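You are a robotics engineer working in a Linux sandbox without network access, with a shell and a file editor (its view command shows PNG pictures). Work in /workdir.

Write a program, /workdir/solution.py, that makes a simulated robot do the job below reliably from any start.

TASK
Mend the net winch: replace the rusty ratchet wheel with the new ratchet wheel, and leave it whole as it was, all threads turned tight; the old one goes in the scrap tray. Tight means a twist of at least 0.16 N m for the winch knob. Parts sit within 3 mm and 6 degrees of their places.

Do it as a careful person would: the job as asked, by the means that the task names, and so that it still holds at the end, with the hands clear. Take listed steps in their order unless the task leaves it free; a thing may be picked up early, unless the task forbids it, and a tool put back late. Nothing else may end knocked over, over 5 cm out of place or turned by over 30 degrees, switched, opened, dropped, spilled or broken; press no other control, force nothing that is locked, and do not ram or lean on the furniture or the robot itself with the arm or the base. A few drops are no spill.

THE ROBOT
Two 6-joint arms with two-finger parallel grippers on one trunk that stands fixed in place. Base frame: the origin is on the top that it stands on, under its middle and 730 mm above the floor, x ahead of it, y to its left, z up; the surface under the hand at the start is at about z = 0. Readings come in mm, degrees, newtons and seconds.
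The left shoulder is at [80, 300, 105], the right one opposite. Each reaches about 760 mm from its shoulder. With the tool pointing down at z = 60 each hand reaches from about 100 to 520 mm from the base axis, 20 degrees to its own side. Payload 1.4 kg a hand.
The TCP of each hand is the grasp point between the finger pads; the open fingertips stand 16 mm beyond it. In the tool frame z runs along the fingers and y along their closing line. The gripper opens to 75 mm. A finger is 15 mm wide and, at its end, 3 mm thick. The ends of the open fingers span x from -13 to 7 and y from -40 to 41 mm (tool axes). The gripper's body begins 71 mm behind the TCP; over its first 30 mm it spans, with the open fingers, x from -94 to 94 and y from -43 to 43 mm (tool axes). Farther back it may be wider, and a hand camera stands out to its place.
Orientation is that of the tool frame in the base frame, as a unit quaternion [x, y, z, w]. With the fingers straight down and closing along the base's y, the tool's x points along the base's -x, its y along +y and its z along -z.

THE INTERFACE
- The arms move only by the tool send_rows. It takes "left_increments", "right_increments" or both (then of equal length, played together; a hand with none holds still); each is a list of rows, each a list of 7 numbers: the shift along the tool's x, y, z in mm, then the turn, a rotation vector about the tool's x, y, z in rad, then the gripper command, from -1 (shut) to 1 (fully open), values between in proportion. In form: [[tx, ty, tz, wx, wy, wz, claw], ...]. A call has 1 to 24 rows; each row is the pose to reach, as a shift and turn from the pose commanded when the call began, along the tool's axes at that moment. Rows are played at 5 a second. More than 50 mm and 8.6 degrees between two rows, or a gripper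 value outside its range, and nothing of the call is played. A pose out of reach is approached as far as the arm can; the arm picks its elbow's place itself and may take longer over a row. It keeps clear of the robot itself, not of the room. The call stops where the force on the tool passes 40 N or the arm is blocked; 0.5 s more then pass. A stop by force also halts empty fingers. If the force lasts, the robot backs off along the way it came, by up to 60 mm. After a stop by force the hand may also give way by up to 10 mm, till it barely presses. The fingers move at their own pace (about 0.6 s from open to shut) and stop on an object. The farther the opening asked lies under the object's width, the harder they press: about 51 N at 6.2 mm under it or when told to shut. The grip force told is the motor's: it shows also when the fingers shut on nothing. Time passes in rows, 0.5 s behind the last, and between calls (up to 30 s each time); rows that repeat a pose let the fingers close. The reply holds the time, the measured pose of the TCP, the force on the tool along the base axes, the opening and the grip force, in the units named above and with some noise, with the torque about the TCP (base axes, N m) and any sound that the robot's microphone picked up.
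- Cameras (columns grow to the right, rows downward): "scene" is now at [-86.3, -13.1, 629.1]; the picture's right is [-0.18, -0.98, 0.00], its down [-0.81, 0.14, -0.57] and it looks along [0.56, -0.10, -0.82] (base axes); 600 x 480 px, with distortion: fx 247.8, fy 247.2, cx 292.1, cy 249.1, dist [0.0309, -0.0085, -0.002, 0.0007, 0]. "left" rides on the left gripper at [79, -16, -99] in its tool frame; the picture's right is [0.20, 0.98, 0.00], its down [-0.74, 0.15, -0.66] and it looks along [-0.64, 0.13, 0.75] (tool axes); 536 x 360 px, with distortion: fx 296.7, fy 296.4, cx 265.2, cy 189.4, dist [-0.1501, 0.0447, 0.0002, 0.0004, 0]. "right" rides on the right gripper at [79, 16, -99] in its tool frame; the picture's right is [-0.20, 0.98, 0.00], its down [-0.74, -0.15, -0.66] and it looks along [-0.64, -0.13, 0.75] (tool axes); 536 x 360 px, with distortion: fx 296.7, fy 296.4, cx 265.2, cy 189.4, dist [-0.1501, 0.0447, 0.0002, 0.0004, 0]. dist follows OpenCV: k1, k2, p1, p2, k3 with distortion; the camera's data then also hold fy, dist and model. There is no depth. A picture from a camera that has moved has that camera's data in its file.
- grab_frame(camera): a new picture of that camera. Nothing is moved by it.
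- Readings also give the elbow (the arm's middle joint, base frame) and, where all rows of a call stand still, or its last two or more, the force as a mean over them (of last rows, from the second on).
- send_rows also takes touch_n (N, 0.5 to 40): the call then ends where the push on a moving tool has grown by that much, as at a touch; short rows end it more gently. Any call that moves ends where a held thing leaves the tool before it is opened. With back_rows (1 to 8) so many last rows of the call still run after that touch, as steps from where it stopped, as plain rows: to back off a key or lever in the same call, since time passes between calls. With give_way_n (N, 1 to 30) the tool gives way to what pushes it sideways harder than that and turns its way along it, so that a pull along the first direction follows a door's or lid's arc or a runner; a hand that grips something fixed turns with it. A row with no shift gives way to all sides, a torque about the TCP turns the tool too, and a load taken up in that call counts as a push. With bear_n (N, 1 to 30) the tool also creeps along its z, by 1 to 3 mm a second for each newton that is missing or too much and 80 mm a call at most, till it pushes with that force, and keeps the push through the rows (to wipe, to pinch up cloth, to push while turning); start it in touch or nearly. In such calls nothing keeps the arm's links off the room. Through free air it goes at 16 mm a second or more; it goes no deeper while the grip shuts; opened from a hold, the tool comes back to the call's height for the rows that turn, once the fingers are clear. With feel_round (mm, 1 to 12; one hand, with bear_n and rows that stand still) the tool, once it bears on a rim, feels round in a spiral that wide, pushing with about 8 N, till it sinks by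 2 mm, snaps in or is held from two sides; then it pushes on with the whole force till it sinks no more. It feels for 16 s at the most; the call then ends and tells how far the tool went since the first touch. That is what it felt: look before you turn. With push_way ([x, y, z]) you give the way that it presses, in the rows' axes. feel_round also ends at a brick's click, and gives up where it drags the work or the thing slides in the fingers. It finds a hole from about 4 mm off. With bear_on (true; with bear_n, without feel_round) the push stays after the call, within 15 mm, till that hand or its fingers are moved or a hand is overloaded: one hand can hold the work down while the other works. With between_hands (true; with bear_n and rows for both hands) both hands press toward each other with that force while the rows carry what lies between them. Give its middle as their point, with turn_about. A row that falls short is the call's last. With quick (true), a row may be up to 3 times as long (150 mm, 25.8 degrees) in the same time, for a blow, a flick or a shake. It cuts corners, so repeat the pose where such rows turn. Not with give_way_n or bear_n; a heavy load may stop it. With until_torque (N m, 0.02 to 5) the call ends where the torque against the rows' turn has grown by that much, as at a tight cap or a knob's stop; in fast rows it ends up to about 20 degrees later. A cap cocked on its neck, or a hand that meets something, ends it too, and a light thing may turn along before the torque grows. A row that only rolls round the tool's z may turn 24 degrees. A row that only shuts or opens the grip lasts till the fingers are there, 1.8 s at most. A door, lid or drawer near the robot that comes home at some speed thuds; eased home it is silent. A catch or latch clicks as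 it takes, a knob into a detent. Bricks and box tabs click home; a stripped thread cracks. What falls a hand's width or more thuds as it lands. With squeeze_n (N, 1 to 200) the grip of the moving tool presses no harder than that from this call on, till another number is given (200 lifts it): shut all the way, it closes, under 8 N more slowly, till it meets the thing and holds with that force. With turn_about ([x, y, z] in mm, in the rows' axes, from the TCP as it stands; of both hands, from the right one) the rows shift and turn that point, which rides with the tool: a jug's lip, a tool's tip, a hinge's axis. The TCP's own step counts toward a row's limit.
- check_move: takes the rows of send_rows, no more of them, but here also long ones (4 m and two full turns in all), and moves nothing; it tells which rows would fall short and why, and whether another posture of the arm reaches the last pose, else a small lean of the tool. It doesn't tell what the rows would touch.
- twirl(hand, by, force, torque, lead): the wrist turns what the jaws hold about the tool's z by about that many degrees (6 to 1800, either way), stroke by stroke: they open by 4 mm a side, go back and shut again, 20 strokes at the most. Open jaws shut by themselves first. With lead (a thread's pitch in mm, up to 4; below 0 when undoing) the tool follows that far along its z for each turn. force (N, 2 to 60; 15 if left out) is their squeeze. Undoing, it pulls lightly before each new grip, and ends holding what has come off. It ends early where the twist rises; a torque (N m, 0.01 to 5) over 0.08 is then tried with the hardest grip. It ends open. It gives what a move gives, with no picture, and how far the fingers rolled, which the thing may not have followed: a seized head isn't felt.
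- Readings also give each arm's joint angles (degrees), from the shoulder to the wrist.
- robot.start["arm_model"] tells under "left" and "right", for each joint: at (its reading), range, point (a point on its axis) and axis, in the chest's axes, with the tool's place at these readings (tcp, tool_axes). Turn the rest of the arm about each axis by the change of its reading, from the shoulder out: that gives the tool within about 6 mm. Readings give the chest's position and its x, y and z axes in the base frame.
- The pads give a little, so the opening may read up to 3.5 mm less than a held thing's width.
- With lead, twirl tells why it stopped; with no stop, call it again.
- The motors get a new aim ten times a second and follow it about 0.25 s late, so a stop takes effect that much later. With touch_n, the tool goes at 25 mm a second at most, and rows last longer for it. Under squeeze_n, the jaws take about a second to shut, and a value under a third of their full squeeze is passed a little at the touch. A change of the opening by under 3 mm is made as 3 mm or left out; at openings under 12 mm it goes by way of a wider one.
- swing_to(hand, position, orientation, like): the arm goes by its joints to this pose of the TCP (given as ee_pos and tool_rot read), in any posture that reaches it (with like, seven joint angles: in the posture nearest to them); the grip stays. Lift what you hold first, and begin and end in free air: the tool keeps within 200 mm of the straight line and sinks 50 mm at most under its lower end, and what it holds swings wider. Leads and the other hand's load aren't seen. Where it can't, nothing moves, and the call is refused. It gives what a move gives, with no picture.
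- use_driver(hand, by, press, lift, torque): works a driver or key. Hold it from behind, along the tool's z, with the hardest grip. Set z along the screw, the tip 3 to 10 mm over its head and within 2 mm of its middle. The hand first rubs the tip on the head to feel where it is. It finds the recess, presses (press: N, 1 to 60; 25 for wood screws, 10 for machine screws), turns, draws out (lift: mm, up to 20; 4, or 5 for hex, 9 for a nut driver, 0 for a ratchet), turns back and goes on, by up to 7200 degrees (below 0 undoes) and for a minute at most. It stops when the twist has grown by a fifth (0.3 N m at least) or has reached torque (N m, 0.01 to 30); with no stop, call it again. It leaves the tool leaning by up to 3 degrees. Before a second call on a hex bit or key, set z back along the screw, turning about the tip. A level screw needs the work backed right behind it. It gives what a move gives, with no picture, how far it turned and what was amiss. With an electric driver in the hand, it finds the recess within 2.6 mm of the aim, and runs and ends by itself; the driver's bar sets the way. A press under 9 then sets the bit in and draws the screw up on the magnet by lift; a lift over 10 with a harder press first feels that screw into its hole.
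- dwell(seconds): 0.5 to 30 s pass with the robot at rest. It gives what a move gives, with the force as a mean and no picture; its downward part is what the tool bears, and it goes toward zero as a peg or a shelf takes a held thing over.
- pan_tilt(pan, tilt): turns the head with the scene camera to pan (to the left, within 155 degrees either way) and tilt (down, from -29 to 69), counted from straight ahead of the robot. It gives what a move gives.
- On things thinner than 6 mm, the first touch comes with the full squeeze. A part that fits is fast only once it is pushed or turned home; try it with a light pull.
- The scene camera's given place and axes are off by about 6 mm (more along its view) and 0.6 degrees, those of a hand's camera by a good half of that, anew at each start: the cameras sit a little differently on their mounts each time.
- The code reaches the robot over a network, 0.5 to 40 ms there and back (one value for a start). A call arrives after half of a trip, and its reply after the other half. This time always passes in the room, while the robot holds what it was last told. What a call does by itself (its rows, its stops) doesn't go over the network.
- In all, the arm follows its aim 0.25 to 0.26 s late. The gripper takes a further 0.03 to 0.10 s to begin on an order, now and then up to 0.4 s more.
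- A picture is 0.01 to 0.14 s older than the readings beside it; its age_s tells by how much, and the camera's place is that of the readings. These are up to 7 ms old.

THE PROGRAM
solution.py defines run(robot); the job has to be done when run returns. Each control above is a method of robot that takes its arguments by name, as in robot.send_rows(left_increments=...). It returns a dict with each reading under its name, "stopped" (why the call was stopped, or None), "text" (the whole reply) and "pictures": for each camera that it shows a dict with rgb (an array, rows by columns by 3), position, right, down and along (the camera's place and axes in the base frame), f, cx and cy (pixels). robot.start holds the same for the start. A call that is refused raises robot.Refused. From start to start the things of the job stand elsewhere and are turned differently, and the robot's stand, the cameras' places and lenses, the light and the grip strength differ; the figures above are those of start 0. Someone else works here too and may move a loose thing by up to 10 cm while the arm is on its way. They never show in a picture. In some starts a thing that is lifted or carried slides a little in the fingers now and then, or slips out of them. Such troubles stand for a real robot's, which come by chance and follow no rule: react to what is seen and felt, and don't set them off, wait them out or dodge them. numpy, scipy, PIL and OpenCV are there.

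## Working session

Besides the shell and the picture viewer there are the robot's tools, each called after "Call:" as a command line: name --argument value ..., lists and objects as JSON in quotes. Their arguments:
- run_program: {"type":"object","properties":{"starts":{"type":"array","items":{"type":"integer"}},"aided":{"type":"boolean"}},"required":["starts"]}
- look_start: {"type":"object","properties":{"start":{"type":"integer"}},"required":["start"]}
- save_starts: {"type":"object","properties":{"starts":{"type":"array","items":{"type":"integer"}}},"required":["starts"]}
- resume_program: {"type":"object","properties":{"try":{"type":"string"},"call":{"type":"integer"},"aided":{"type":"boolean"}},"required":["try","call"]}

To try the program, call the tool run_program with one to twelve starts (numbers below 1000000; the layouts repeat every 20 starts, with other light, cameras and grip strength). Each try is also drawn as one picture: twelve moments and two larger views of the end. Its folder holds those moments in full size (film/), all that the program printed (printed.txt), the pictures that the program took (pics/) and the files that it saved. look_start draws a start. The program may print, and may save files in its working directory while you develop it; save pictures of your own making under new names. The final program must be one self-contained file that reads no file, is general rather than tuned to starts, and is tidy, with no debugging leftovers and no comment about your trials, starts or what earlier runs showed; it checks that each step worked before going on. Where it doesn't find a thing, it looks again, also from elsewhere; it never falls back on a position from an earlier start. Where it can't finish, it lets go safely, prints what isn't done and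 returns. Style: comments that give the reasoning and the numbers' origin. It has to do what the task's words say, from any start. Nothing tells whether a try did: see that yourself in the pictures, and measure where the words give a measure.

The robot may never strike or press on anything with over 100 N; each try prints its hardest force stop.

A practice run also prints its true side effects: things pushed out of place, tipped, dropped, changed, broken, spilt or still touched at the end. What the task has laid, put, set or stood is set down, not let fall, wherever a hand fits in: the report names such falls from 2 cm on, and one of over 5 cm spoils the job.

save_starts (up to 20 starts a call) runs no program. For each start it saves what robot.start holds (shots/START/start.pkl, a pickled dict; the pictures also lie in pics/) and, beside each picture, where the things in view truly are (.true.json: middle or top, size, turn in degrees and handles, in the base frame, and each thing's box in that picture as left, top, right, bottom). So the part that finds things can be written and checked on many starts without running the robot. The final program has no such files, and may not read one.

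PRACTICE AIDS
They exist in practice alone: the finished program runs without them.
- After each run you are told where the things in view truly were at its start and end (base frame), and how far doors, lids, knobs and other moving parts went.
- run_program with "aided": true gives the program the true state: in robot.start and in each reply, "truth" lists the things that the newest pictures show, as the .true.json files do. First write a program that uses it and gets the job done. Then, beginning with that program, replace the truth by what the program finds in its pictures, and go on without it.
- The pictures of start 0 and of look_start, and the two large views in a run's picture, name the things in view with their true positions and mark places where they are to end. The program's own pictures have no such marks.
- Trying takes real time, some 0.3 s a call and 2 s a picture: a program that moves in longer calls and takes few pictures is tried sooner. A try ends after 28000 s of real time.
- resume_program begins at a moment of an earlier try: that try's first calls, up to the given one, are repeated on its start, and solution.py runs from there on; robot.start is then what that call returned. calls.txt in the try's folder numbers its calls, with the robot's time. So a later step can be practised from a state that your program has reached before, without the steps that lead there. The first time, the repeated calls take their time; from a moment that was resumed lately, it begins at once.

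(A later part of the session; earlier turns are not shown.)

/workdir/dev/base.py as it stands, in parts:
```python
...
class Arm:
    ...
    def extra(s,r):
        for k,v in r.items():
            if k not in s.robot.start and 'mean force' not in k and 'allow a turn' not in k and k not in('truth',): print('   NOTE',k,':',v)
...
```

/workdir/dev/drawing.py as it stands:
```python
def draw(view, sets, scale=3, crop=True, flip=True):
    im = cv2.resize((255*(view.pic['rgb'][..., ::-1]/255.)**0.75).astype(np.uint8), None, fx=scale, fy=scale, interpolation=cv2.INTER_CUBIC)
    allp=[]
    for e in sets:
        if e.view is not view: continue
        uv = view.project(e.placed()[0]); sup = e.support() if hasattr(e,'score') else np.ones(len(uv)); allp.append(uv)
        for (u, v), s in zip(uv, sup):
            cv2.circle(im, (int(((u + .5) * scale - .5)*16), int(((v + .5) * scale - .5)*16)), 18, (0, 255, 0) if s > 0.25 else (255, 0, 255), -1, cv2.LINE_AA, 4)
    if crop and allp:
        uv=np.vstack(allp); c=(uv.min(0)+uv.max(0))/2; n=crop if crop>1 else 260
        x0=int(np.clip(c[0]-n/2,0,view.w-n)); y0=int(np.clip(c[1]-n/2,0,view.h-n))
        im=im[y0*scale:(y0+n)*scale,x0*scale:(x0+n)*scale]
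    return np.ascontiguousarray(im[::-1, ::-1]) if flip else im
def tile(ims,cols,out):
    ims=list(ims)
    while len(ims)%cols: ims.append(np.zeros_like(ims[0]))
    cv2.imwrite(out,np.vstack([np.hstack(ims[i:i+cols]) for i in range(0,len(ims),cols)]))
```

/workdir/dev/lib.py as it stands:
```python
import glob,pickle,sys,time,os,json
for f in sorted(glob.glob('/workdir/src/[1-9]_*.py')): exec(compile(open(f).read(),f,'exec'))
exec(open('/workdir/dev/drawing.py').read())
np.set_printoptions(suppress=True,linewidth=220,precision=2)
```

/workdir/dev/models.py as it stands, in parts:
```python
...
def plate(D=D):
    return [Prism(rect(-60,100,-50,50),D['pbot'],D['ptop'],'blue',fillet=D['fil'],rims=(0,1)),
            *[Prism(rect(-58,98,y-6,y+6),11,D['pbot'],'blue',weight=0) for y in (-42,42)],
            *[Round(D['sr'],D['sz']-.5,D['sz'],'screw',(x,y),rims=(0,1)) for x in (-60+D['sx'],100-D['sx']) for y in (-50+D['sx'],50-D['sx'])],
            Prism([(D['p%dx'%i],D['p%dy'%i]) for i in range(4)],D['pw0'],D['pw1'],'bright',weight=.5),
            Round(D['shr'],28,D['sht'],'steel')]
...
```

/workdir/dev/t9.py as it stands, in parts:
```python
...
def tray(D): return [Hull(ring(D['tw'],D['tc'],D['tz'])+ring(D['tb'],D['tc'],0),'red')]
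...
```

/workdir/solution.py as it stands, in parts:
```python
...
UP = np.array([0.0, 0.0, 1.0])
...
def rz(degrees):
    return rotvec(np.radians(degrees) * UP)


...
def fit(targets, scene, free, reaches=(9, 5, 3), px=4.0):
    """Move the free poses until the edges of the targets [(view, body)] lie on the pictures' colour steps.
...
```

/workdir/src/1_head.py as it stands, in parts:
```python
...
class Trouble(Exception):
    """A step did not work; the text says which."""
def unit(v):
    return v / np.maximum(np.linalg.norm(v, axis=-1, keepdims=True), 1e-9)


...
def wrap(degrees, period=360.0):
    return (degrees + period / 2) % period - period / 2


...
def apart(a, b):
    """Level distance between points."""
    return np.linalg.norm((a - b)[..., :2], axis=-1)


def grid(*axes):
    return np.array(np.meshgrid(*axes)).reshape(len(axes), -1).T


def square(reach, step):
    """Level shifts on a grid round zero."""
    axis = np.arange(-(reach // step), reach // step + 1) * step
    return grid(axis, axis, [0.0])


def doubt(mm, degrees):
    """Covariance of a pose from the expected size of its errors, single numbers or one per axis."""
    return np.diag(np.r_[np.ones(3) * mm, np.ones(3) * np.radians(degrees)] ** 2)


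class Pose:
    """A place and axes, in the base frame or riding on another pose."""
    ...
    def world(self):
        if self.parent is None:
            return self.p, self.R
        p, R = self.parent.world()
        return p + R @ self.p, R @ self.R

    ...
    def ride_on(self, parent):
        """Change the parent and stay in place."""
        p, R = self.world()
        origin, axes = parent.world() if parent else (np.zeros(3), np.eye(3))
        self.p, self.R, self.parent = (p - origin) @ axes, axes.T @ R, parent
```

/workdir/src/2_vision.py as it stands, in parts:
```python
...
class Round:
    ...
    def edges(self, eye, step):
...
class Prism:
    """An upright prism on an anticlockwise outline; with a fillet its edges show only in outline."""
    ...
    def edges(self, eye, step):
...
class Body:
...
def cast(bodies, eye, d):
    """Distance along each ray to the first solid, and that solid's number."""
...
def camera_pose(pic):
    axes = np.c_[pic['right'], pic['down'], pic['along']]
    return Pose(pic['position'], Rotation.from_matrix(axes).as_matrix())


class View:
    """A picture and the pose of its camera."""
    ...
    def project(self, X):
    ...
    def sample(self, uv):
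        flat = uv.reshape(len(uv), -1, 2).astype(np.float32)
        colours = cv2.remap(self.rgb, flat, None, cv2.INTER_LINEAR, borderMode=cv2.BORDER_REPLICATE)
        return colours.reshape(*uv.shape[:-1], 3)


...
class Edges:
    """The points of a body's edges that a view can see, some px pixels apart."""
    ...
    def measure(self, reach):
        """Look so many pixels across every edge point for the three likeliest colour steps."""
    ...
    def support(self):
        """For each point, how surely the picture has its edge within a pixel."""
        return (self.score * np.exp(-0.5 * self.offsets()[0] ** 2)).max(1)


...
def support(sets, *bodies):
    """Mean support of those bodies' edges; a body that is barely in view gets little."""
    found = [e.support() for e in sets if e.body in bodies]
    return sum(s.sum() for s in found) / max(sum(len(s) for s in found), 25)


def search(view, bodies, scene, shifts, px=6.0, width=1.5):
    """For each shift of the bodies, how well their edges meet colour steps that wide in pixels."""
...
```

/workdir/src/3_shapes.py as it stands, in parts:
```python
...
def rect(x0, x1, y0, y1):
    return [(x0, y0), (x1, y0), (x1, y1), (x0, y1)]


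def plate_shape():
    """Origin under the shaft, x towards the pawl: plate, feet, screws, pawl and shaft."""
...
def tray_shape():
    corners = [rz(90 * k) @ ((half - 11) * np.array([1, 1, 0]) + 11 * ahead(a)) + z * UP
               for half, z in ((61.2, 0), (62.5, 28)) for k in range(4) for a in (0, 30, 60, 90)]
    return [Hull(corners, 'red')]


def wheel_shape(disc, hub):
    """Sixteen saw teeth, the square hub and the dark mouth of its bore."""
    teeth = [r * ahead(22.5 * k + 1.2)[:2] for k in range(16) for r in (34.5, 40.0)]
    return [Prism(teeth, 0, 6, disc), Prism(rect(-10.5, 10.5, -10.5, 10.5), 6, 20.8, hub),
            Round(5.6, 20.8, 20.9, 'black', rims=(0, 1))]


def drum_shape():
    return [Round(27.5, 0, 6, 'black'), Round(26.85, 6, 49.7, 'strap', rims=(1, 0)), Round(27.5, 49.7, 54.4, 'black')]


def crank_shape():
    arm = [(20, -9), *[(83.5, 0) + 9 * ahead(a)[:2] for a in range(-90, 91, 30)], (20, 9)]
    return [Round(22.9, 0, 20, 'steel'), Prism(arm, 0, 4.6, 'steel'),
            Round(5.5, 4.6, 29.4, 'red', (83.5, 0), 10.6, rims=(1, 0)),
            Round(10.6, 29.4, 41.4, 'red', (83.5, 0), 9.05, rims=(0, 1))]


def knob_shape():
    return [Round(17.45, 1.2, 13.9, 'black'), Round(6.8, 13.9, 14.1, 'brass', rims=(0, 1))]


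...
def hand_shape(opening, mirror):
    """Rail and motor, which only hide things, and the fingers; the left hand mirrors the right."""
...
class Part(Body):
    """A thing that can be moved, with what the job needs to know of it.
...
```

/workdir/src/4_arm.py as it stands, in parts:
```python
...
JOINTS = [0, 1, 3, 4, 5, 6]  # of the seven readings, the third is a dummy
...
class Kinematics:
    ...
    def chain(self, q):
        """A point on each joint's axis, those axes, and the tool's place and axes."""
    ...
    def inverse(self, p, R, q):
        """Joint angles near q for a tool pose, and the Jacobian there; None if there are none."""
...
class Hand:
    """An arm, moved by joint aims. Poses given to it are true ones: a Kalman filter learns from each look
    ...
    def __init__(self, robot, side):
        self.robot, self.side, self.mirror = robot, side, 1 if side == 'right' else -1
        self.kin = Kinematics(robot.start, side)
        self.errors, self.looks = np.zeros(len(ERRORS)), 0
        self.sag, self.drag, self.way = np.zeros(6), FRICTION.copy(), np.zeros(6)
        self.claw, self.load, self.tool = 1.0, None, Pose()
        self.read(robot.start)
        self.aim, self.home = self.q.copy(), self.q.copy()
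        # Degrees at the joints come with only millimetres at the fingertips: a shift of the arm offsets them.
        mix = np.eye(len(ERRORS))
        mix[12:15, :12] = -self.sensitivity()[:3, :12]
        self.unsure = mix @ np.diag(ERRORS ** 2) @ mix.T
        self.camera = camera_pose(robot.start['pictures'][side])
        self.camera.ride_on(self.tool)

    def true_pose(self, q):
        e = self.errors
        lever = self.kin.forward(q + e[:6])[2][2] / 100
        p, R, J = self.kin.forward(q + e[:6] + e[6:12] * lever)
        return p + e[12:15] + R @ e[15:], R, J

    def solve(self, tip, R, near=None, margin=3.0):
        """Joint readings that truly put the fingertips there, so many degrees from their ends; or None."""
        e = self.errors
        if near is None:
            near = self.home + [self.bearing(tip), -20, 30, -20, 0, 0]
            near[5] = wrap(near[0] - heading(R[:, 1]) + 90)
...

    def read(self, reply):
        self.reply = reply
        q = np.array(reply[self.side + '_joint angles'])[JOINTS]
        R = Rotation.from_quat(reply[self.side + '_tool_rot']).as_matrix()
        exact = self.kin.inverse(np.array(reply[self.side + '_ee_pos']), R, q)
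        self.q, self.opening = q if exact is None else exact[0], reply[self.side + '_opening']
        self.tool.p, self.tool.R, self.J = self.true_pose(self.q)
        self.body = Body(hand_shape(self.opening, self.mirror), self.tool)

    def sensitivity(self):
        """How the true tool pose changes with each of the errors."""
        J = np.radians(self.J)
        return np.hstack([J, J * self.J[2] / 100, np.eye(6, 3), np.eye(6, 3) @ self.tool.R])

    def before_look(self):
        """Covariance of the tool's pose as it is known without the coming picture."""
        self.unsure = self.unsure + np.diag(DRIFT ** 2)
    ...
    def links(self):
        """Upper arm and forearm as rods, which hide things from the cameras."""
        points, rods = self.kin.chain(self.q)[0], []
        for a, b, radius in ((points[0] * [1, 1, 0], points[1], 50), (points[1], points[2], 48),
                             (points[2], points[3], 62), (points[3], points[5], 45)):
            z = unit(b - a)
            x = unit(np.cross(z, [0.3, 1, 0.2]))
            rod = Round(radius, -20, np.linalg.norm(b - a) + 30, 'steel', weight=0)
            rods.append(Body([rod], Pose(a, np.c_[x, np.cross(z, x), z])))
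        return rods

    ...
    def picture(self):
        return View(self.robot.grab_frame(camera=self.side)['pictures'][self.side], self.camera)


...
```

```bash
cd /workdir; python3 - <<'EOF'
import re
s=open('src/4_arm.py').read()
old=s[s.index("    def read(self, reply):"):s.index("    def sensitivity(self):")]
new='''    def read(self, reply):
        self.opening, self.torque = reply[self.side + '_opening'], np.array(reply[self.side + '_wrist_torque'])
        self.force, self.q = np.array(reply[self.side + '_force']), np.array(reply[self.side + '_joint angles'])[JOINTS]
        self.body = Body(hand_shape(self.opening, self.mirror), self.tool)
        self.refine(np.array(reply[self.side + '_ee_pos']), Rotation.from_quat(reply[self.side + '_tool_rot']).as_matrix())

    def refine(self, p, R):
        """The tool's pose is told more finely than the joint angles."""
        exact = self.kin.inverse(p, R, self.q)
        self.q = self.q if exact is None else exact[0]
        self.update()

    def update(self):
        self.tool.p, self.tool.R, self.J = self.true_pose(self.q)

'''
s=s.replace(old,new)
s=s.replace('''        self.camera = camera_pose(robot.start['pictures'][side])
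        self.camera.ride_on(self.tool)
''','''        self.camera = camera_pose(robot.start['pictures'][side])
        self.camera.ride_on(self.tool)
        self.told_mount = self.camera.p
        self.find_camera(View(robot.start['pictures'][side], self.camera))

    def find_camera(self, view):
        """The camera sits some millimetres off its told place; the outline of the fingers shows by how much."""
        steps = np.arange(-12, 12.1, 1.5)
        shifts = grid(steps, steps, 1.4 * steps)
        scores = search(view, [self.body], [self.body], shifts @ self.camera.world()[1].T, px=10)
        self.told_axes = self.camera.R
        self.camera.p = self.camera.p - self.camera.R @ shifts[scores.argmax()]
        fit([(view, self.body)], [self.body], {self.camera: doubt(5, 0.2)}, reaches=(6, 4, 3))
''')
s=s.replace('''        return View(self.robot.grab_frame(camera=self.side)['pictures'][self.side], self.camera)
''','''        pic = self.robot.grab_frame(camera=self.side)['pictures'][self.side]
        told = camera_pose(pic)  # newer than the last readings: the arm creeps on a little
        R = told.R @ self.told_axes.T
        self.refine(told.p - R @ self.told_mount, R)
        return View(pic, self.camera)
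''')
s=s.replace('''        self.told_mount = self.camera.p
''','''        self.told_mount, self.told_axes = self.camera.p, self.camera.R
''').replace('''        self.told_axes = self.camera.R
        self.camera.p = self''','''        self.camera.p = self''')
open('src/4_arm.py','w').write(s)
EOF
cat > src/5_bench.py <<'EOF'
# ---------------------------------------------------------------- where things are

SEEN = 0.25  # support from which a fit is trusted: right ones get 0.3 to 0.8, wrong ones under 0.15
STEP = 4.0  # of the overhead map
MAP = np.stack(np.meshgrid(np.arange(60, 540, STEP), np.arange(-560, 460, STEP), [0.0], indexing='ij'), -1)[:, :, 0]


def mean_over(values, shown, inner, outer):
    """Mean of a map's values over a ring round each cell, and the share of that ring that shows."""
    steps = np.arange(-int(outer / STEP), int(outer / STEP) + 1) * STEP
    radius = np.hypot(*np.meshgrid(steps, steps))
    ring = ((radius >= inner) & (radius <= outer)).astype(float)
    total, count = (cv2.filter2D(x * shown.astype(float), -1, ring, borderType=cv2.BORDER_CONSTANT) for x in (values, 1))
    return total / np.maximum(count, 1), count / ring.sum()


class Bench:
    """The hands and the things. The scene camera tells roughly where a thing is, the hand cameras exactly."""

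    def __init__(self, robot):
        self.robot = robot
        self.hands = Hand(robot, 'left'), Hand(robot, 'right')
        self.table = Body([Prism(rect(-300, 1200, -1200, 1200), -20, 0, 'wood', weight=0)], Pose())
        self.board = Body([Prism(rect(-150, 150, -330, 330), BOARD_TOP - 0.1, BOARD_TOP, 'board')], Pose())
        self.plate = Part('winch', plate_shape(), 55, 360)
        self.tray = Part('scrap tray', tray_shape(), 62, 90)
        # Tilts of 25 degrees and more keep the gripper's body off the shaft's top while it holds a low part.
        wheel = dict(radius=40, period=90, seat=35, width=21, low=8.5, depth=6, tilts=(27, 33, 38), weight=1.7)
        self.old = Part('rusty wheel', wheel_shape('rust', 'rust'), centre=(0, 0, 5), **wheel)
        self.new = Part('new wheel', wheel_shape('steel', 'bright'), centre=(0, 0, 5), **wheel)
        self.drum = Part('drum', drum_shape(), 27.5, 360, seat=41, bore=15, width=54, low=22, depth=13,
                         tilts=(36, 42, 30), weight=4.5, centre=(8, 0, 45))
        self.crank = Part('crank', crank_shape(), 23, 360, seat=54.3)
        self.knob = Part('knob', knob_shape(), 17.5, 0, seat=115, width=35, low=3.5, depth=5,
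                         tilts=(12, 18, 24, 30), weight=0.2, centre=(0, 0, 7))
        self.parts = self.plate, self.tray, self.old, self.new, self.drum, self.crank, self.knob

    def known(self):
        return [part for part in self.parts if part.place]

    def riding(self, pose):
        """The parts that move with a pose."""
        return [part for part in self.known() if pose in part.pose.chain()]

    def scene(self):
        return [self.table, self.board, *self.known(), *[b for hand in self.hands for b in (hand.body, *hand.links())]]

    def floor(self, p):
        """Height of what lies under a point: the board, the tray's floor or the table."""
        if self.tray.place and np.all(np.abs((p - self.tray.at()) @ self.tray.pose.R)[:2] < 45):
            return self.tray.at()[2] + TRAY_FLOOR
        return BOARD_TOP if self.inset(p) > 0 else 0.0

    def inset(self, p):
        """How far points lie inside the board's outline."""
        return ([150, 330] - np.abs((p - self.board.at()) @ self.board.pose.R)[..., :2]).min(-1)

    def seat(self, part, yaw=0.0):
        """Note that a part sits in its place on the winch, at that yaw from the plate's."""
        under = self.drum if part is self.crank else self.plate
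        part.pose.p, part.pose.R, part.pose.parent, part.place = part.seat * UP, rz(yaw), under.pose, 'winch'

    def stand(self, part, p, yaw):
        """Note that a part stands loose at p."""
        part.place = None
        z = 0.0 if part is self.plate else self.floor(p)
        part.pose.p, part.pose.R, part.pose.parent, part.place = np.r_[p[:2], z], rz(yaw), None, 'loose'

    # ------------------------------------------------------------ the scene camera

    def overview(self):
        pic = self.robot.grab_frame(camera='scene')['pictures']['scene']
        return View(pic, camera_pose(pic))

    def find_board(self, view):
        self.board.pose.p, best = np.array([310.0, -60, 0]), (0, None, 0)
        shifts, scene = square(240, 5), [self.table, self.board]
        shifts = shifts[np.abs(shifts[:, 0]) <= 90]
        for yaw in range(-12, 13, 2):
            self.board.pose.R = rz(yaw)
            scores = search(view, [self.board], scene, shifts, px=12, width=2.5)
            best = max(best, (scores.max(), scores.argmax(), yaw), key=lambda b: b[0])
        self.board.pose.p, self.board.pose.R = self.board.pose.p + shifts[best[1]], rz(best[2])
        sets, _ = fit([(view, self.board)], self.scene(), {self.board.pose: doubt((20, 20, 0.01), (0.01, 0.01, 5))})
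        return support(sets, self.board) > SEEN

    def suspects(self, view, part):
        """Up to three places, the likeliest first, where a blob of the part's colour and size is to be seen."""
        X = MAP + (BOARD_TOP + min(part.points[:, 2].max() / 2, 15)) * UP
        uv, rays = view.project(X), (X - view.eye()).reshape(-1, 3)
        logs = np.log(view.sample(uv) + 10)
        chroma = logs - logs.mean(-1, keepdims=True)
        others = [body for body in self.scene()[2:] if body not in self.riding(part.pose)]
        hidden = (cast(others, view.eye(), unit(rays))[1] >= 0).reshape(X.shape[:2])
        shown = view.inside(uv) & ~cv2.dilate(hidden.astype(np.uint8), np.ones((5, 5))).astype(bool)
        inset = self.inset(X)
        board = np.median(logs[shown & (inset > 15)], axis=0)
        # Hues are taken against the board's, which cancels the colour cast.
        chroma -= board - board.mean()
        if part is self.plate:
            like = chroma[..., 2] - chroma[..., 0] > 0.3
        elif part is self.tray:
            like = chroma[..., 0] - chroma[..., 1] > 0.7
        else:
            # Neither board nor wood, nor the blend of the two along the board's edge.
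            wood = np.median(chroma[shown & (inset < -10) & (inset > -40)], axis=0)
            blend = np.where(inset > 8, 0, np.clip(chroma @ wood / (wood @ wood), np.where(inset < -8, 0.7, 0), 1.4))
            odd = np.linalg.norm(chroma - blend[..., None] * wood, axis=-1)
            shade = np.where(inset > 8, np.abs((logs - board).mean(-1)), 0)
            like = np.clip((np.hypot(odd, 0.12 * shade) - 0.025) / 0.03, 0, 1)
        inside, share = mean_over(like, shown, 0, 0.9 * part.radius)
        score = (inside - 0.7 * mean_over(like, shown, 1.3 * part.radius, 1.7 * part.radius)[0]) * share ** 0.3
        score[(inset < -70) | (X[..., 0] > self.board.at()[0] + 165)] = 0  # the leaflet stands behind the board
        places = []
        while len(places) < 3 and score.max() > 0.25:
            places.append(MAP[np.unravel_index(score.argmax(), score.shape)])
            score[apart(MAP, places[-1]) < 2 * part.radius] = 0
        return places

    def scan(self, view, part, reach, yaws):
        """Shift and turn a loose part to where its edges match the picture best."""
        bodies, scene, start, best = self.riding(part.pose), self.scene(), part.pose.R, (-1, None, None)
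        pixel = np.linalg.norm(part.at() - view.eye()) / view.f
        step = max(1.8 * pixel, reach / 25)
        shifts = square(reach, step)
        for yaw in yaws:
            part.pose.R = rz(yaw) @ start
            scores = search(view, bodies, scene, shifts, px=5, width=max(1.5, 0.7 * step / pixel))
            best = max(best, (scores.max(), shifts[scores.argmax()], part.pose.R), key=lambda b: b[0])
        part.pose.p, part.pose.R = part.pose.p + best[1], best[2]

    def outline(self, view, part):
        """Find the winch or the tray, which are large enough for the scene camera to show how they are turned."""
        for place in self.suspects(view, part):
            self.stand(part, place, 0)
            self.scan(view, part, 55 if part is self.plate else 15, np.arange(0, part.period, 10))
            bodies = self.riding(part.pose)
            sets, _ = fit([(view, body) for body in bodies], self.scene(), {part.pose: doubt((8, 8, 0.01), (0.01, 0.01, 8))},
                          reaches=(5, 4, 3))
            if support(sets, *bodies) > SEEN:
                return True
        part.place = None
        return False

    def survey(self):
        """Find the board, the winch and the tray; the head turns if they are not all in view."""
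        self.seat(self.crank)
        for part in (self.old, self.drum, self.knob):
            self.seat(part)
        for pan in (None, 0, 20, -20):
            if pan is not None:
                self.robot.pan_tilt(pan=pan, tilt=56)
            view = self.overview()
            if self.find_board(view) and self.outline(view, self.plate) and self.outline(view, self.tray):
                for place in self.suspects(view, self.new)[:1]:
                    self.stand(self.new, place, 0)
                return
        raise Trouble('the winch, its board or the tray is not to be seen')
EOF
cat > dev/s2.py <<'EOF'
exec(open('/workdir/dev/lib.py').read())
ims=[]
for s in map(int,sys.argv[1:] or range(20)):
    st=pickle.load(open(f'shots/{s}/start.pkl','rb'))
    T={t['name']:t for t in json.load(open(f'shots/{s}/pics/000_scene.true.json'))['things']}
    class Rb:
        start=st
        def grab_frame(camera): return st
        def pan_tilt(**k): print('PAN')
    t0=time.time(); B=Bench(Rb); t1=time.time()
    try: B.survey()
    except Trouble as e: print(s,e); continue
    t2=time.time()
    v=B.overview(); sc=B.scene(); sets=[Edges(v,b,sc) for b in [B.board,*B.known()]]; sets=[e for e in sets if len(e.P)]
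    for e in sets: e.measure(3)
    d=lambda b,n: (b.at()[:2]-T[n]['centre'][:2]) if n in T else None
    print(s,'%.1f %.1f'%(t1-t0,t2-t1),'plate',d(B.plate,'winch knob'),'%.1f'%wrap(B.plate.yaw()-T['winch plate']['yaw']),'%.2f'%support(sets,*B.riding(B.plate.pose)),'board',d(B.board,'winch repair board'),'%.1f'%wrap(B.board.yaw()-T['winch repair board']['yaw'],90),'%.2f'%support(sets,B.board),'tray',d(B.tray,'scrap tray'),'%.2f'%support(sets,B.tray),'new',B.new.place and d(B.new,'new ratchet wheel'),[p[:2] for p in B.suspects(v,B.new)], [h.camera.p-h.told_mount for h in B.hands])
    ims.append(draw(v,sets,2,crop=False,flip=False)[350:700,280:900])
tile(ims,min(4,len(ims)),'pics/m.png')
EOF
python3 dev/s2.py
```

```text
PAN
PAN
PAN
0 the winch, its board or the tray is not to be seen
PAN
PAN
PAN
1 the winch, its board or the tray is not to be seen
PAN
PAN
PAN
2 the winch, its board or the tray is not to be seen
PAN
PAN
PAN
3 the winch, its board or the tray is not to be seen
PAN
PAN
PAN
4 the winch, its board or the tray is not to be seen
PAN
PAN
PAN
5 the winch, its board or the tray is not to be seen
PAN
PAN
PAN
6 the winch, its board or the tray is not to be seen
PAN
PAN
PAN
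7 the winch, its board or the tray is not to be seen
PAN
PAN
PAN
8 the winch, its board or the tray is not to be seen
PAN
PAN
PAN
9 the winch, its board or the tray is not to be seen
PAN
PAN
PAN
10 the winch, its board or the tray is not to be seen
PAN
PAN
PAN
11 the winch, its board or the tray is not to be seen
PAN
PAN
PAN
12 the winch, its board or the tray is not to be seen
PAN
PAN
PAN
13 the winch, its board or the tray is not to be seen
PAN
PAN
PAN
14 the winch, its board or the tray is not to be seen
PAN
PAN
PAN
15 the winch, its board or the tray is not to be seen
PAN
PAN
PAN
16 the winch, its board or the tray is not to be seen
PAN
PAN
PAN
17 the winch, its board or the tray is not to be seen
PAN
PAN
PAN
18 the winch, its board or the tray is not to be seen
PAN
PAN
PAN
19 the winch, its board or the tray is not to be seen/workdir/src/5_bench.py:112: RuntimeWarning: invalid value encountered in power
  score = (inside - 0.7 * mean_over(like, shown, 1.3 * part.radius, 1.7 * part.radius)[0]) * share ** 0.3
Traceback (most recent call last):
  File "/workdir/dev/s2.py", line 19, in <module>
    tile(ims,min(4,len(ims)),'pics/m.png')
    ~~~~^^^^^^^^^^^^^^^^^^^^^^^^^^^^^^^^^^
  File "<string>", line 16, in tile
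ZeroDivisionError: integer modulo by zero
```

```bash
cd /workdir; sed -i 's|return total / np.maximum(count, 1), count / ring.sum()|return total / np.maximum(count, 1), np.abs(count) / ring.sum()|' src/5_bench.py; python3 dev/s2.py
```

```text
0 0.2 1.7 plate [ 3.37 11.31] 0.9 0.53 board [ 7.04 10.34] 0.9 0.64 tray [-0.78 11.23] 0.74 new [ 6. 13.] [array([ 236., -328.]), array([ 456., -240.]), array([504.,  52.])] [array([ 3.32,  0.45, -0.54]), array([-1.55,  2.52,  7.35])]
1 0.2 1.9 plate [ 4.02 -1.19] 0.3 0.54 board [ 5.8  -1.98] -0.1 0.67 tray [ 2.73 -0.09] 0.76 new [3. 2.] [array([ 264., -348.]), array([  76., -232.]), array([ 76., 228.])] [array([ 3.81, -0.63, -0.48]), array([-0.41,  1.47,  2.58])]
2 0.1 2.1 plate [7.51 9.94] 0.4 0.55 board [12.44 16.17] 0.1 0.57 tray [ 8.06 10.16] 0.67 new [-2. 14.] [array([ 308., -212.]), array([ 464., -252.]), array([456., 340.])] [array([-3.89,  1.13,  1.51]), array([0.84, 3.03, 7.32])]
3 0.2 3.2 plate [1.07 3.09] 1.7 0.51 board [ 2.65 -6.7 ] 0.6 0.73 tray [-3.42  5.99] 0.81 new [ 0. -2.] [array([ 240., -176.]), array([ 452., -264.]), array([344., 188.])] [array([ 3.72, -2.76,  4.56]), array([ 3.07,  1.23, -1.01])]
4 0.2 1.7 plate [ 8.45 -9.97] 0.2 0.57 board [ 10.03 -11.36] -0.3 0.72 tray [ 8.02 -8.87] 0.76 new [  7. -11.] [array([ 232., -180.]), array([ 464., -272.]), array([504., 212.])] [array([4.91, 1.88, 3.44]), array([0.29, 3.78, 4.88])]
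5 0.2 2.1 plate [-8.47  3.15] 0.1 0.55 board [-2.57 -3.83] 0.6 0.55 tray [-11.4   -0.66] 0.56 new [-8.  7.] [array([ 284., -180.]), array([ 448., -256.]), array([496., 176.])] [array([3.45, 1.42, 5.88]), array([0.7 , 4.01, 2.16])]
6 0.2 1.7 plate [10.93 -6.1 ] -0.5 0.52 board [13.56 -3.3 ] -0.1 0.66 tray [13.23 -4.16] 0.78 new [ 8. -5.] [array([ 248., -188.]), array([ 468., -248.]), array([460.,  -8.])] [array([ 1.61,  1.52, -1.19]), array([-7.77, -1.28,  4.09])]
7 0.2 2.8 plate [14.06  4.13] 0.1 0.56 board [18.26  3.94] 0.6 0.74 tray [14.23  6.86] 0.68 new [14.  5.] [array([ 276., -172.]), array([ 100., -220.]), array([348., 264.])] [array([ 5.11,  1.34, -4.32]), array([-0.34,  3.06,  2.36])]
8 0.1 2.1 plate [-6.09 -8.41] 0.1 0.56 board [-4.69 -8.92] -0.7 0.63 tray [-5.01 -6.31] 0.72 new [ -8. -11.] [array([ 220., -196.]), array([ 440., -264.]), array([ 496., -356.])] [array([1.23, 0.04, 4.01]), array([-1.52,  1.42,  9.21])]
9 0.2 2.0 plate [ 5.88 -1.44] -0.2 0.53 board [ 8.38 -4.89] -0.8 0.67 tray [ 8.35 -1.89] 0.75 new [1. 2.] [array([ 204., -340.]), array([ 244., -224.]), array([ 452., -252.])] [array([2.5 , 0.62, 3.96]), array([0.55, 4.35, 5.65])]
10 0.2 1.7 plate [14.42  8.29] 0.1 0.56 board [17.15  8.73] -0.1 0.77 tray [13.75 10.16] 0.80 new [12.  5.] [array([ 244., -208.]), array([ 472., -240.]), array([344., 256.])] [array([-2.09, -4.56,  1.94]), array([-1.88, -3.55,  3.75])]
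11 0.2 2.0 plate [21.35  0.6 ] -15.4 0.38 board [22.78 -2.51] 0.0 0.81 tray [19.95  1.9 ] 0.76 new [20. -2.] [array([ 332., -260.]), array([ 464., -256.]), array([420., -84.])] [array([-0.99, -0.88,  1.66]), array([ 0.94,  4.43, -1.61])]
12 0.1 2.2 plate [-1.08 -0.81] -0.1 0.55 board [ 1.01 -2.62] -0.3 0.59 tray [-1.77 -0.91] 0.75 new [0. 3.] [array([ 268., -328.]), array([  68., -232.]), array([ 232., -228.])] [array([-1.93, -1.37,  7.21]), array([-1.11,  2.58, -2.3 ])]
13 0.1 1.7 plate [3.47 7.8 ] 1.4 0.53 board [7.43 8.85] 0.3 0.64 tray [ 0.18 10.19] 0.67 new [4. 8.] [array([ 208., -184.]), array([ 460., -252.]), array([456., 320.])] [array([-3.25,  4.06,  4.11]), array([ 4.17,  0.12, -6.87])]
14 0.1 1.8 plate [10.09 -3.7 ] -0.3 0.55 board [11.06 -4.24] -1.0 0.72 tray None 0.73 new [-33. 170.] [array([ 252., -220.]), array([ 460., -244.]), array([ 484., -436.])] [array([-2.11, -1.28,  4.06]), array([-3.32,  3.6 ,  4.05])]
15 0.1 2.2 plate [1.14 2.96] 1.3 0.57 board [1.18 1.71] 1.2 0.70 tray [-5.87  3.05] 0.75 new [-3.  2.] [array([ 156., -112.]), array([ 244., -224.]), array([  72., -228.])] [array([-1.81,  0.83,  9.2 ]), array([ 7.24,  2.86, -2.01])]
16 0.2 2.9 plate [-13.69  -4.2 ] 1.2 0.53 board [-12.61  -3.57] 0.7 0.68 tray [-16.19  -1.62] 0.79 new [-18.  -7.] [array([ 240., -196.]), array([ 432., -264.]), array([328., 188.])] [array([ 1.61, -0.49, -1.54]), array([-0.41, -1.71,  3.4 ])]
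17 0.2 1.7 plate [5.05 4.85] 1.7 0.53 board [7.27 3.45] 0.3 0.79 tray [5.48 7.03] 0.77 new [2. 3.] [array([ 216., -148.]), array([344., 236.]), array([ 460., -288.])] [array([3.37, 3.  , 3.06]), array([-3.03,  1.7 ,  6.09])]
18 0.1 1.6 plate [14.71 12.74] 1.6 0.52 board [16.79 11.46] 0.6 0.76 tray [ 9.97 14.99] 0.77 new [15. 10.] [array([ 232., -184.]), array([ 112., -216.]), array([508., 232.])] [array([2.2 , 0.71, 2.19]), array([-2.05, -0.56, -1.11])]
19 0.1 1.6 plate [-2.67 -1.19] 0.3 0.51 board [ 1.26 -2.85] -0.3 0.60 tray [-0.99 -1.08] 0.72 new [-4. -1.] [array([ 232., -216.]), array([ 488., -268.]), array([504.,  60.])] [array([-1.05,  0.51,  2.75]), array([ 1.02,  0.94, -3.06])]
```

View /workdir/pics/m.png

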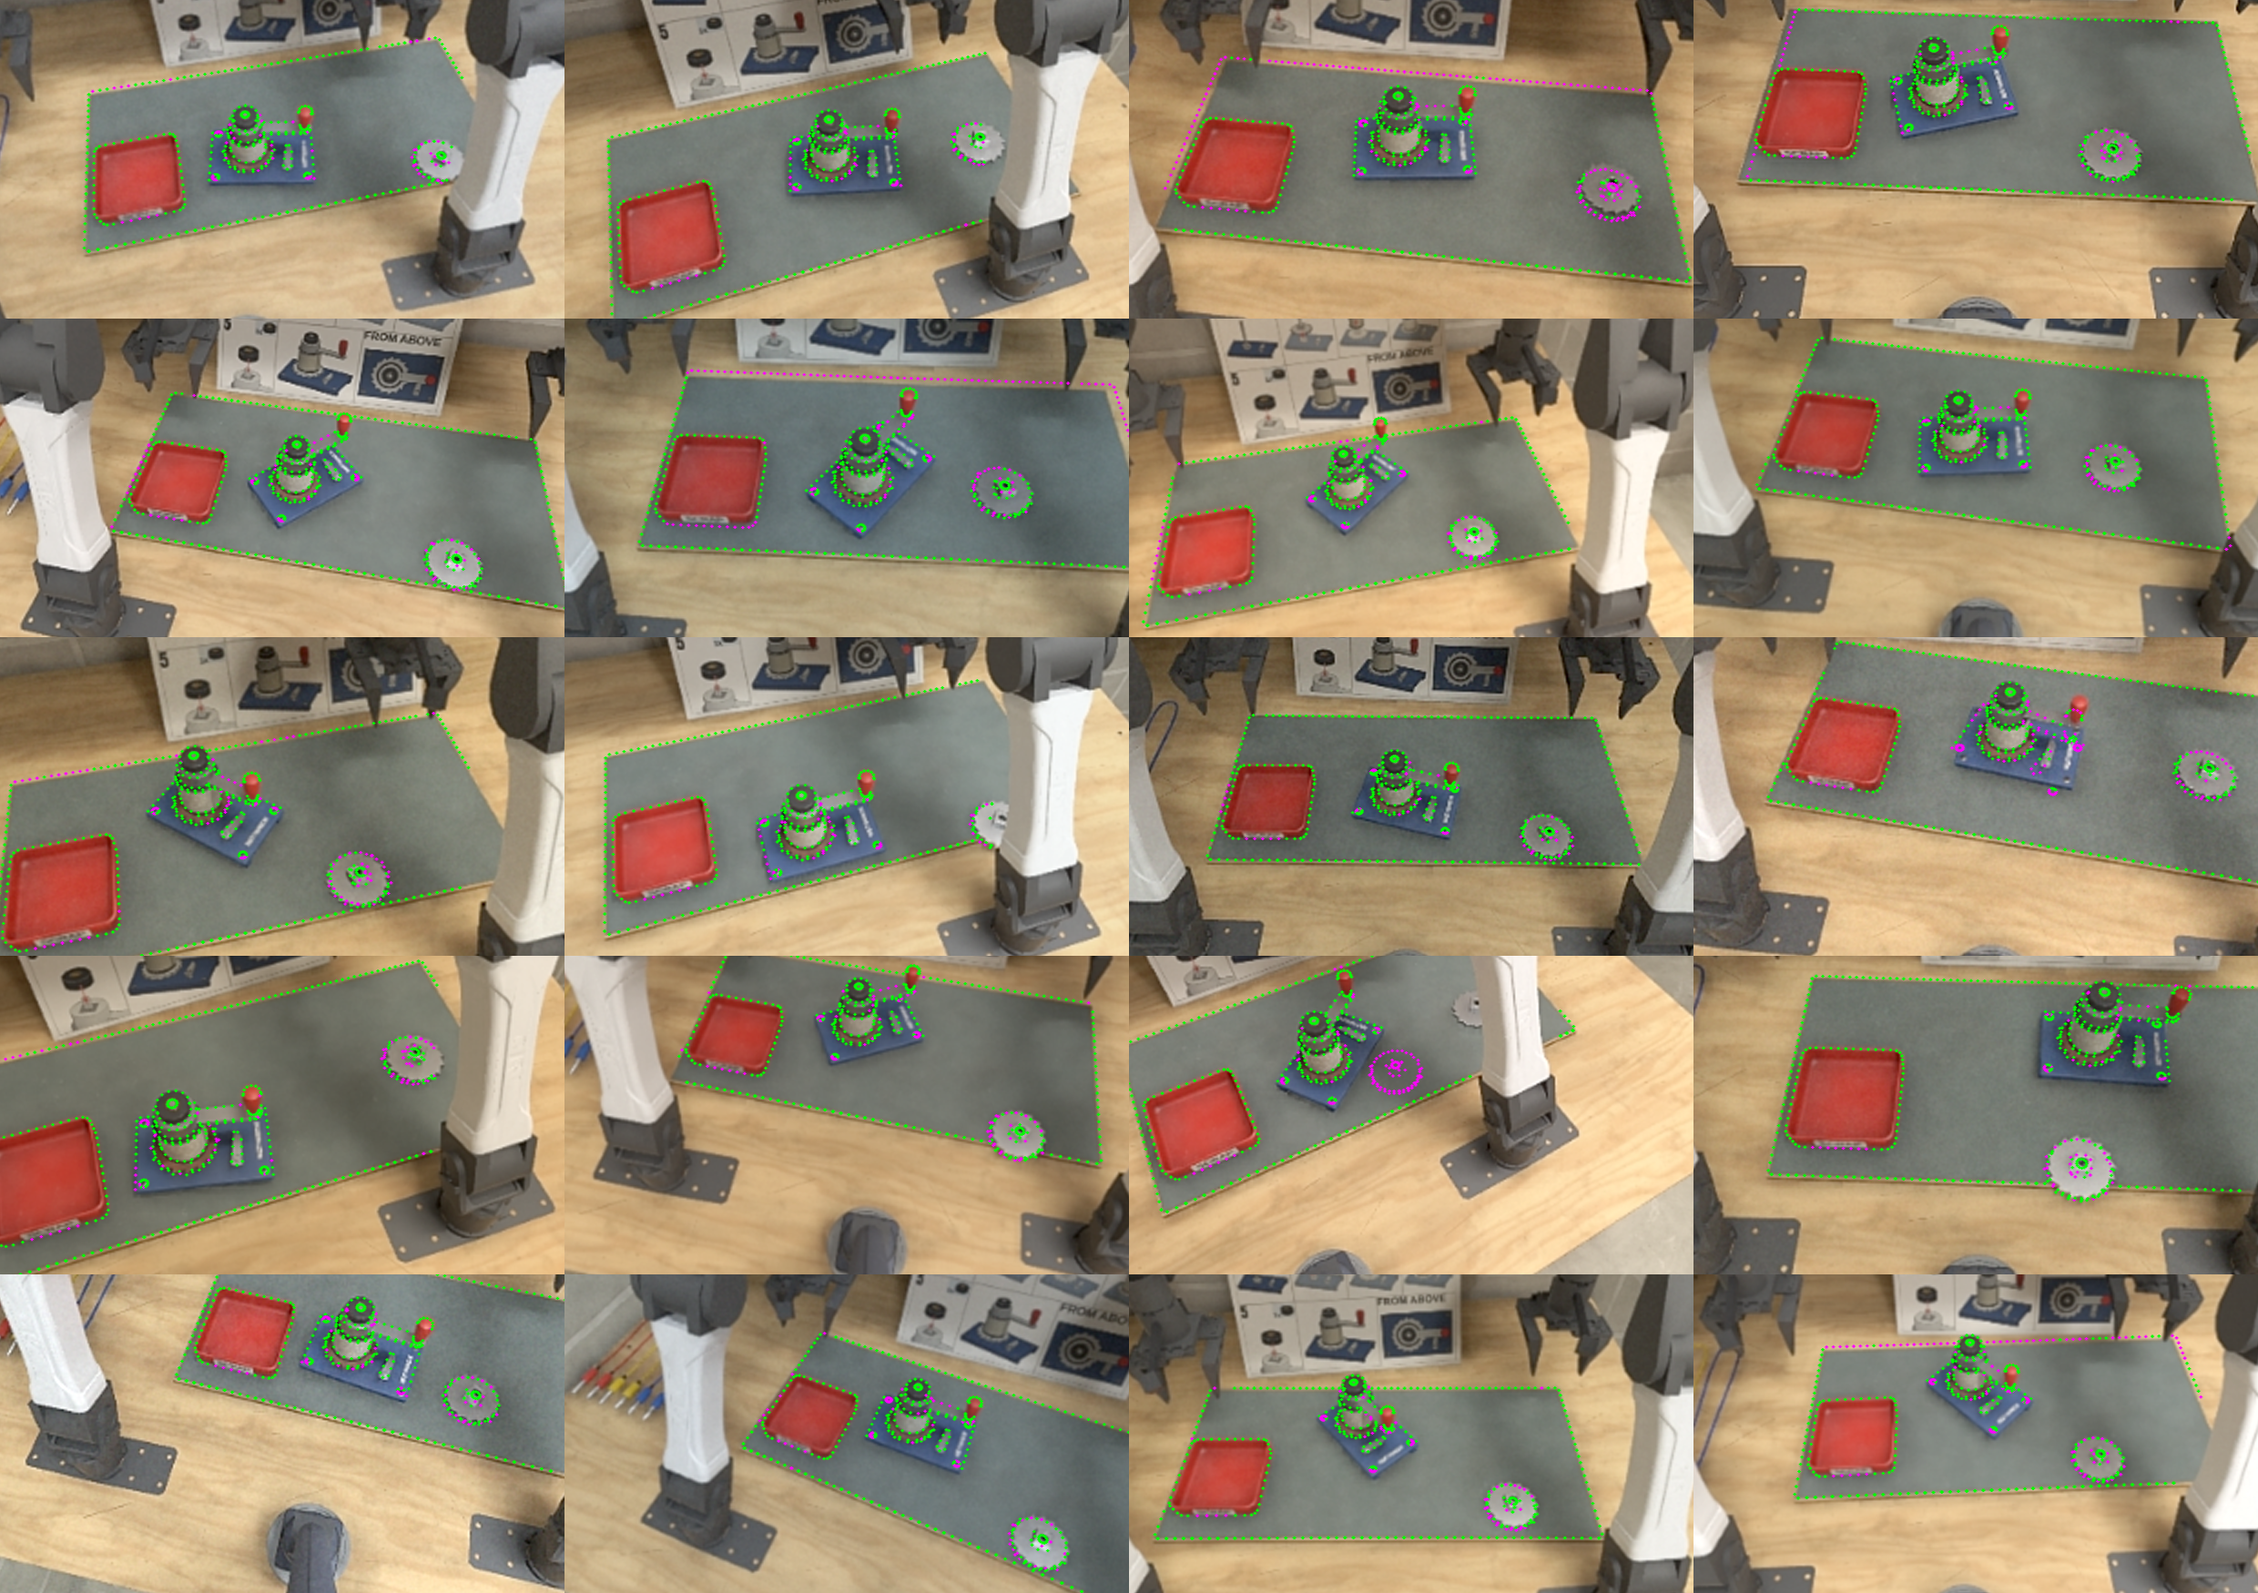

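```bash
cd /workdir; python3 - <<'EOF'
s=open('src/5_bench.py').read()
old=s[s.index("    def outline(self, view, part):"):]
new='''    def spot(self, view, part):
        """Find a loose part in a picture of the scene camera: by its colour, then by its edges."""
        before, part.place = (part.pose.p, part.pose.R), None
        for place in self.suspects(view, part):
            self.stand(part, place, 0)
            if part.period:
                self.scan(view, part, 55 if part.period > 90 else 15, np.arange(0, part.period, 12))
            self.scan(view, part, 10, np.arange(-15, 16, 3) if part.period > 90 else [0])
            bodies, free = self.riding(part.pose), {part.pose: doubt((8, 8, 0.01), (0.01, 0.01, 8))}
            sets, _ = fit([(view, body) for body in bodies], self.scene(), free, reaches=(5, 4, 3))
            if support(sets, *bodies) > SEEN:
                return True
        (part.pose.p, part.pose.R), part.place = before, None
        return False

    def survey(self):
        """Find the board, the winch and the tray; the head turns if they are not all in view."""
        for part in (self.old, self.drum, self.crank, self.knob):
            self.seat(part)
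        for pan in (None, 0, 20, -20):
            if pan is not None:
                self.robot.pan_tilt(pan=pan, tilt=56)
            view = self.overview()
            if self.find_board(view) and self.spot(view, self.plate) and self.spot(view, self.tray):
                self.spot(view, self.new)  # an arm may hide it for now
                return
        raise Trouble('the winch, its board or the tray is not to be seen')
'''
s=s.replace(old,new)
open('src/5_bench.py','w').write(s)
s=open('src/4_arm.py').read()
s=s.replace("(points[1], points[2], 48)","(points[1], points[2], 42)")
open('src/4_arm.py','w').write(s)
s=open('dev/s2.py').read()
s=s.replace("[p[:2] for p in B.suspects(v,B.new)], [h.camera.p-h.told_mount for h in B.hands]","'%.2f'%support(sets,B.new), '%.0f'%wrap(B.new.yaw()-T.get('new ratchet wheel',{'yaw':0})['yaw'],90), extra")
s=s.replace("    d=lambda b,n","""    extra=[]
    if B.new.place:
        keep=B.new.pose.p,B.new.pose.R
    for p in B.suspects(v,B.new)[1:]:
        B.stand(B.new,p,0); B.scan(v,B.new,15,np.arange(0,90,12)); ss,_=fit([(v,B.new)],B.scene(),{B.new.pose: doubt((8, 8, 0.01), (0.01, 0.01, 8))},reaches=(5,4,3)); extra.append(round(float(support(ss,B.new)),2))
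    B.new.pose.p,B.new.pose.R=keep
    d=lambda b,n""")
open('dev/s2.py','w').write(s)
EOF
python3 dev/s2.py
```

```text
0 0.2 1.8 plate [ 3.27 11.34] 1.0 0.54 board [ 7.02 10.41] 0.9 0.64 tray [-0.78 11.23] 0.74 new [8.02 8.37] 0.47 45 [0.13, 0.17]
1 0.1 1.8 plate [ 3.9  -1.15] 0.4 0.54 board [ 5.92 -1.92] -0.0 0.67 tray [ 2.73 -0.09] 0.76 new [ 3.4  -2.15] 0.44 26 [0.24, 0.23]
2 0.1 2.1 plate [7.62 9.97] 0.2 0.55 board [12.46 16.16] 0.0 0.57 tray [ 8.06 10.16] 0.67 new [ 6.84 12.13] 0.40 -22 [0.16, 0.14]
3 0.1 2.0 plate [-12.96  -4.11] 12.3 0.25 board [ 2.65 -6.63] 0.6 0.73 tray [-3.42  5.99] 0.81 new [ 3.19 -4.49] 0.47 -44 [0.36, 0.12]
4 0.1 1.7 plate [ 8.56 -9.98] 0.2 0.57 board [ 10.03 -11.36] -0.3 0.72 tray [ 8.02 -8.87] 0.76 new [  7.75 -11.95] 0.52 -23 [0.18, 0.24]
5 0.2 2.1 plate [-8.47  3.16] 0.1 0.55 board [-2.57 -3.81] 0.6 0.55 tray [-11.4   -0.66] 0.56 new [-8.09  4.33] 0.36 25 [0.14, 0.29]
6 0.2 1.7 plate [10.93 -6.06] -0.7 0.51 board [13.57 -3.08] -0.1 0.67 tray [13.23 -4.16] 0.78 new [ 9.29 -5.64] 0.47 -1 [0.14, 0.1]
7 0.1 3.1 plate [14.08  4.12] 0.1 0.56 board [18.25  3.93] 0.6 0.75 tray [14.17  7.23] 0.67 new [16.93  2.42] 0.45 0 [0.19, 0.0]
8 0.2 2.2 plate [-6.1 -8.4] 0.1 0.55 board [-4.61 -8.83] -0.6 0.63 tray [-5.01 -6.31] 0.72 new [-7.66 -7.93] 0.48 -1 [0.11, 0.19]
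9 0.2 2.0 plate [ 5.86 -1.39] -0.2 0.53 board [ 8.39 -4.89] -0.8 0.66 tray [ 8.35 -1.89] 0.75 new [ 2.01 -2.51] 0.39 -16 [0.12, 0.1]
10 0.2 1.8 plate [14.44  8.32] 0.0 0.56 board [17.16  8.76] -0.1 0.77 tray [13.75 10.16] 0.80 new [15.96  5.32] 0.51 -23 [0.17, 0.0]
11 0.1 1.9 plate [21.42  0.98] -19.1 0.38 board [22.79 -2.5 ] 0.0 0.80 tray [20.07  1.92] 0.76 new [23.86 -5.25] 0.46 -44 [0.2, 0.15]
12 0.1 2.3 plate [-1.08 -0.82] -0.1 0.55 board [ 1.01 -2.52] -0.3 0.58 tray [-1.77 -0.91] 0.75 new [-0.15 -1.65] 0.41 -18 [0.21, 0.03]
13 0.2 1.7 plate [3.72 7.94] 1.0 0.53 board [7.43 8.75] 0.3 0.65 tray [ 0.18 10.19] 0.67 new [7.17 5.03] 0.48 23 [0.14, 0.11]
14 0.1 1.9 plate [10.1  -3.72] -0.3 0.55 board [11.16 -4.14] -1.0 0.72 tray None 0.73 new [ 6.8 -6.6] 0.27 8 [0.27, 0.12]
15 0.1 2.1 plate [1.05 3.02] 1.4 0.57 board [1.18 1.72] 1.2 0.70 tray [-5.87  3.05] 0.75 new [-0.19  0.11] 0.48 23 [0.18, 0.22]
16 0.1 2.9 plate [-13.72  -4.2 ] 1.3 0.53 board [-12.62  -3.73] 0.7 0.67 tray [-16.4   -1.67] 0.80 new [-13.3   -8.33] 0.47 2 [0.16, 0.12]
17 0.2 1.8 plate [5.65 4.75] 0.8 0.53 board [7.27 3.47] 0.3 0.79 tray [5.48 7.03] 0.77 new [4.48 1.1 ] 0.49 -20 [0.0, 0.12]
18 0.2 1.9 plate [14.78 12.71] 1.6 0.52 board [16.79 11.45] 0.6 0.76 tray [ 9.96 14.87] 0.77 new [19.45  7.47] 0.48 -43 [0.16, 0.15]
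19 0.2 1.9 plate [-2.65 -1.19] 0.3 0.51 board [ 1.39 -2.64] -0.3 0.61 tray [-0.99 -1.08] 0.72 new [-2.26 -0.73] 0.41 -23 [0.18, 0.28]
```

```bash
cd /workdir; cat > dev/s3.py <<'EOF'
exec(open('/workdir/dev/lib.py').read())
for s in map(int,sys.argv[1:] or range(20)):
    st=pickle.load(open(f'shots/{s}/start.pkl','rb'))
    T={t['name']:t for t in json.load(open(f'shots/{s}/pics/000_scene.true.json'))['things']}
    class Rb:
        start=st
        def grab_frame(camera): return st
    B=Bench(Rb); v=B.overview(); B.find_board(v)
    for part in (B.old,B.drum,B.crank,B.knob): B.seat(part)
    pl=B.suspects(v,B.plate); print(s,[p[:2]-T['winch knob']['centre'][:2] for p in pl])
    if len(sys.argv)>1:
        B.stand(B.plate,pl[0],0)
        for yaw in T['winch plate']['yaw']+np.arange(-30,31,6):
            B.plate.pose.R=rz(yaw); sh=square(70,2.5); sc=search(v,B.riding(B.plate.pose),B.scene(),sh,px=5,width=1.5); print('  ',yaw,'%.3f'%sc.max(),(pl[0]+sh[sc.argmax()])[:2]-T['winch knob']['centre'][:2])
EOF
python3 dev/s3.py; python3 dev/s3.py 3 11
```

```text
0 [array([-14., -50.]), array([-2., 62.])]
1 [array([-17., -60.]), array([ 3., 52.])]
2 [array([  9., -52.]), array([-7., 60.])]
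3 [array([ 11., -64.]), array([-21.,  44.])]
4 [array([ 42., -67.]), array([-26.,  21.])]
5 [array([-27.,  13.]), array([ 41., -75.])]
6 [array([ 39., -60.]), array([-25.,  32.])]
7 [array([ 14., -61.]), array([-2., 55.])]
8 [array([-57., -53.])]
9 [array([ -6., -63.]), array([ 2., 49.])]
10 [array([ -8., -50.]), array([12., 62.])]
11 [array([  9., -61.]), array([13., 51.])]
12 [array([-30., -56.]), array([-6., 52.])]
13 [array([ 30., -52.]), array([-26.,  44.])]
14 [array([-18.,  31.]), array([ 30., -69.])]
15 [array([ -6., -59.]), array([-2., 53.])]
16 [array([-31., -67.]), array([-19.,  49.])]
17 [array([  1., -55.]), array([-7., 57.])]
18 [array([-41., -25.])]
19 [array([-53., -41.])]
3 [array([ 11., -64.]), array([-21.,  44.])]
   -106.0 0.434 [-1.5  3.5]
   -100.0 0.456 [-1.5  3.5]
   -94.0 0.467 [-1.5  3.5]
   -88.0 0.474 [-1.5  3.5]
   -82.0 0.475 [-1.5  3.5]
   -76.0 0.606 [-1.5  1. ]
   -70.0 0.532 [1.  3.5]
   -64.0 0.445 [-1.5  3.5]
   -58.0 0.438 [-1.5  3.5]
   -52.0 0.439 [-1.5  3.5]
   -46.0 0.432 [-1.5  3.5]
11 [array([  9., -61.]), array([13., 51.])]
   -128.0 0.446 [21.5  1.5]
   -122.0 0.479 [19. -1.]
   -116.0 0.469 [21.5  1.5]
   -110.0 0.456 [19.   1.5]
   -104.0 0.492 [21.5  1.5]
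   -98.0 0.638 [21.5 -1. ]
   -92.0 0.525 [21.5  1.5]
   -86.0 0.449 [19.   1.5]
   -80.0 0.444 [21.5  1.5]
   -74.0 0.469 [19.   1.5]
   -68.0 0.446 [21.5  1.5]
```

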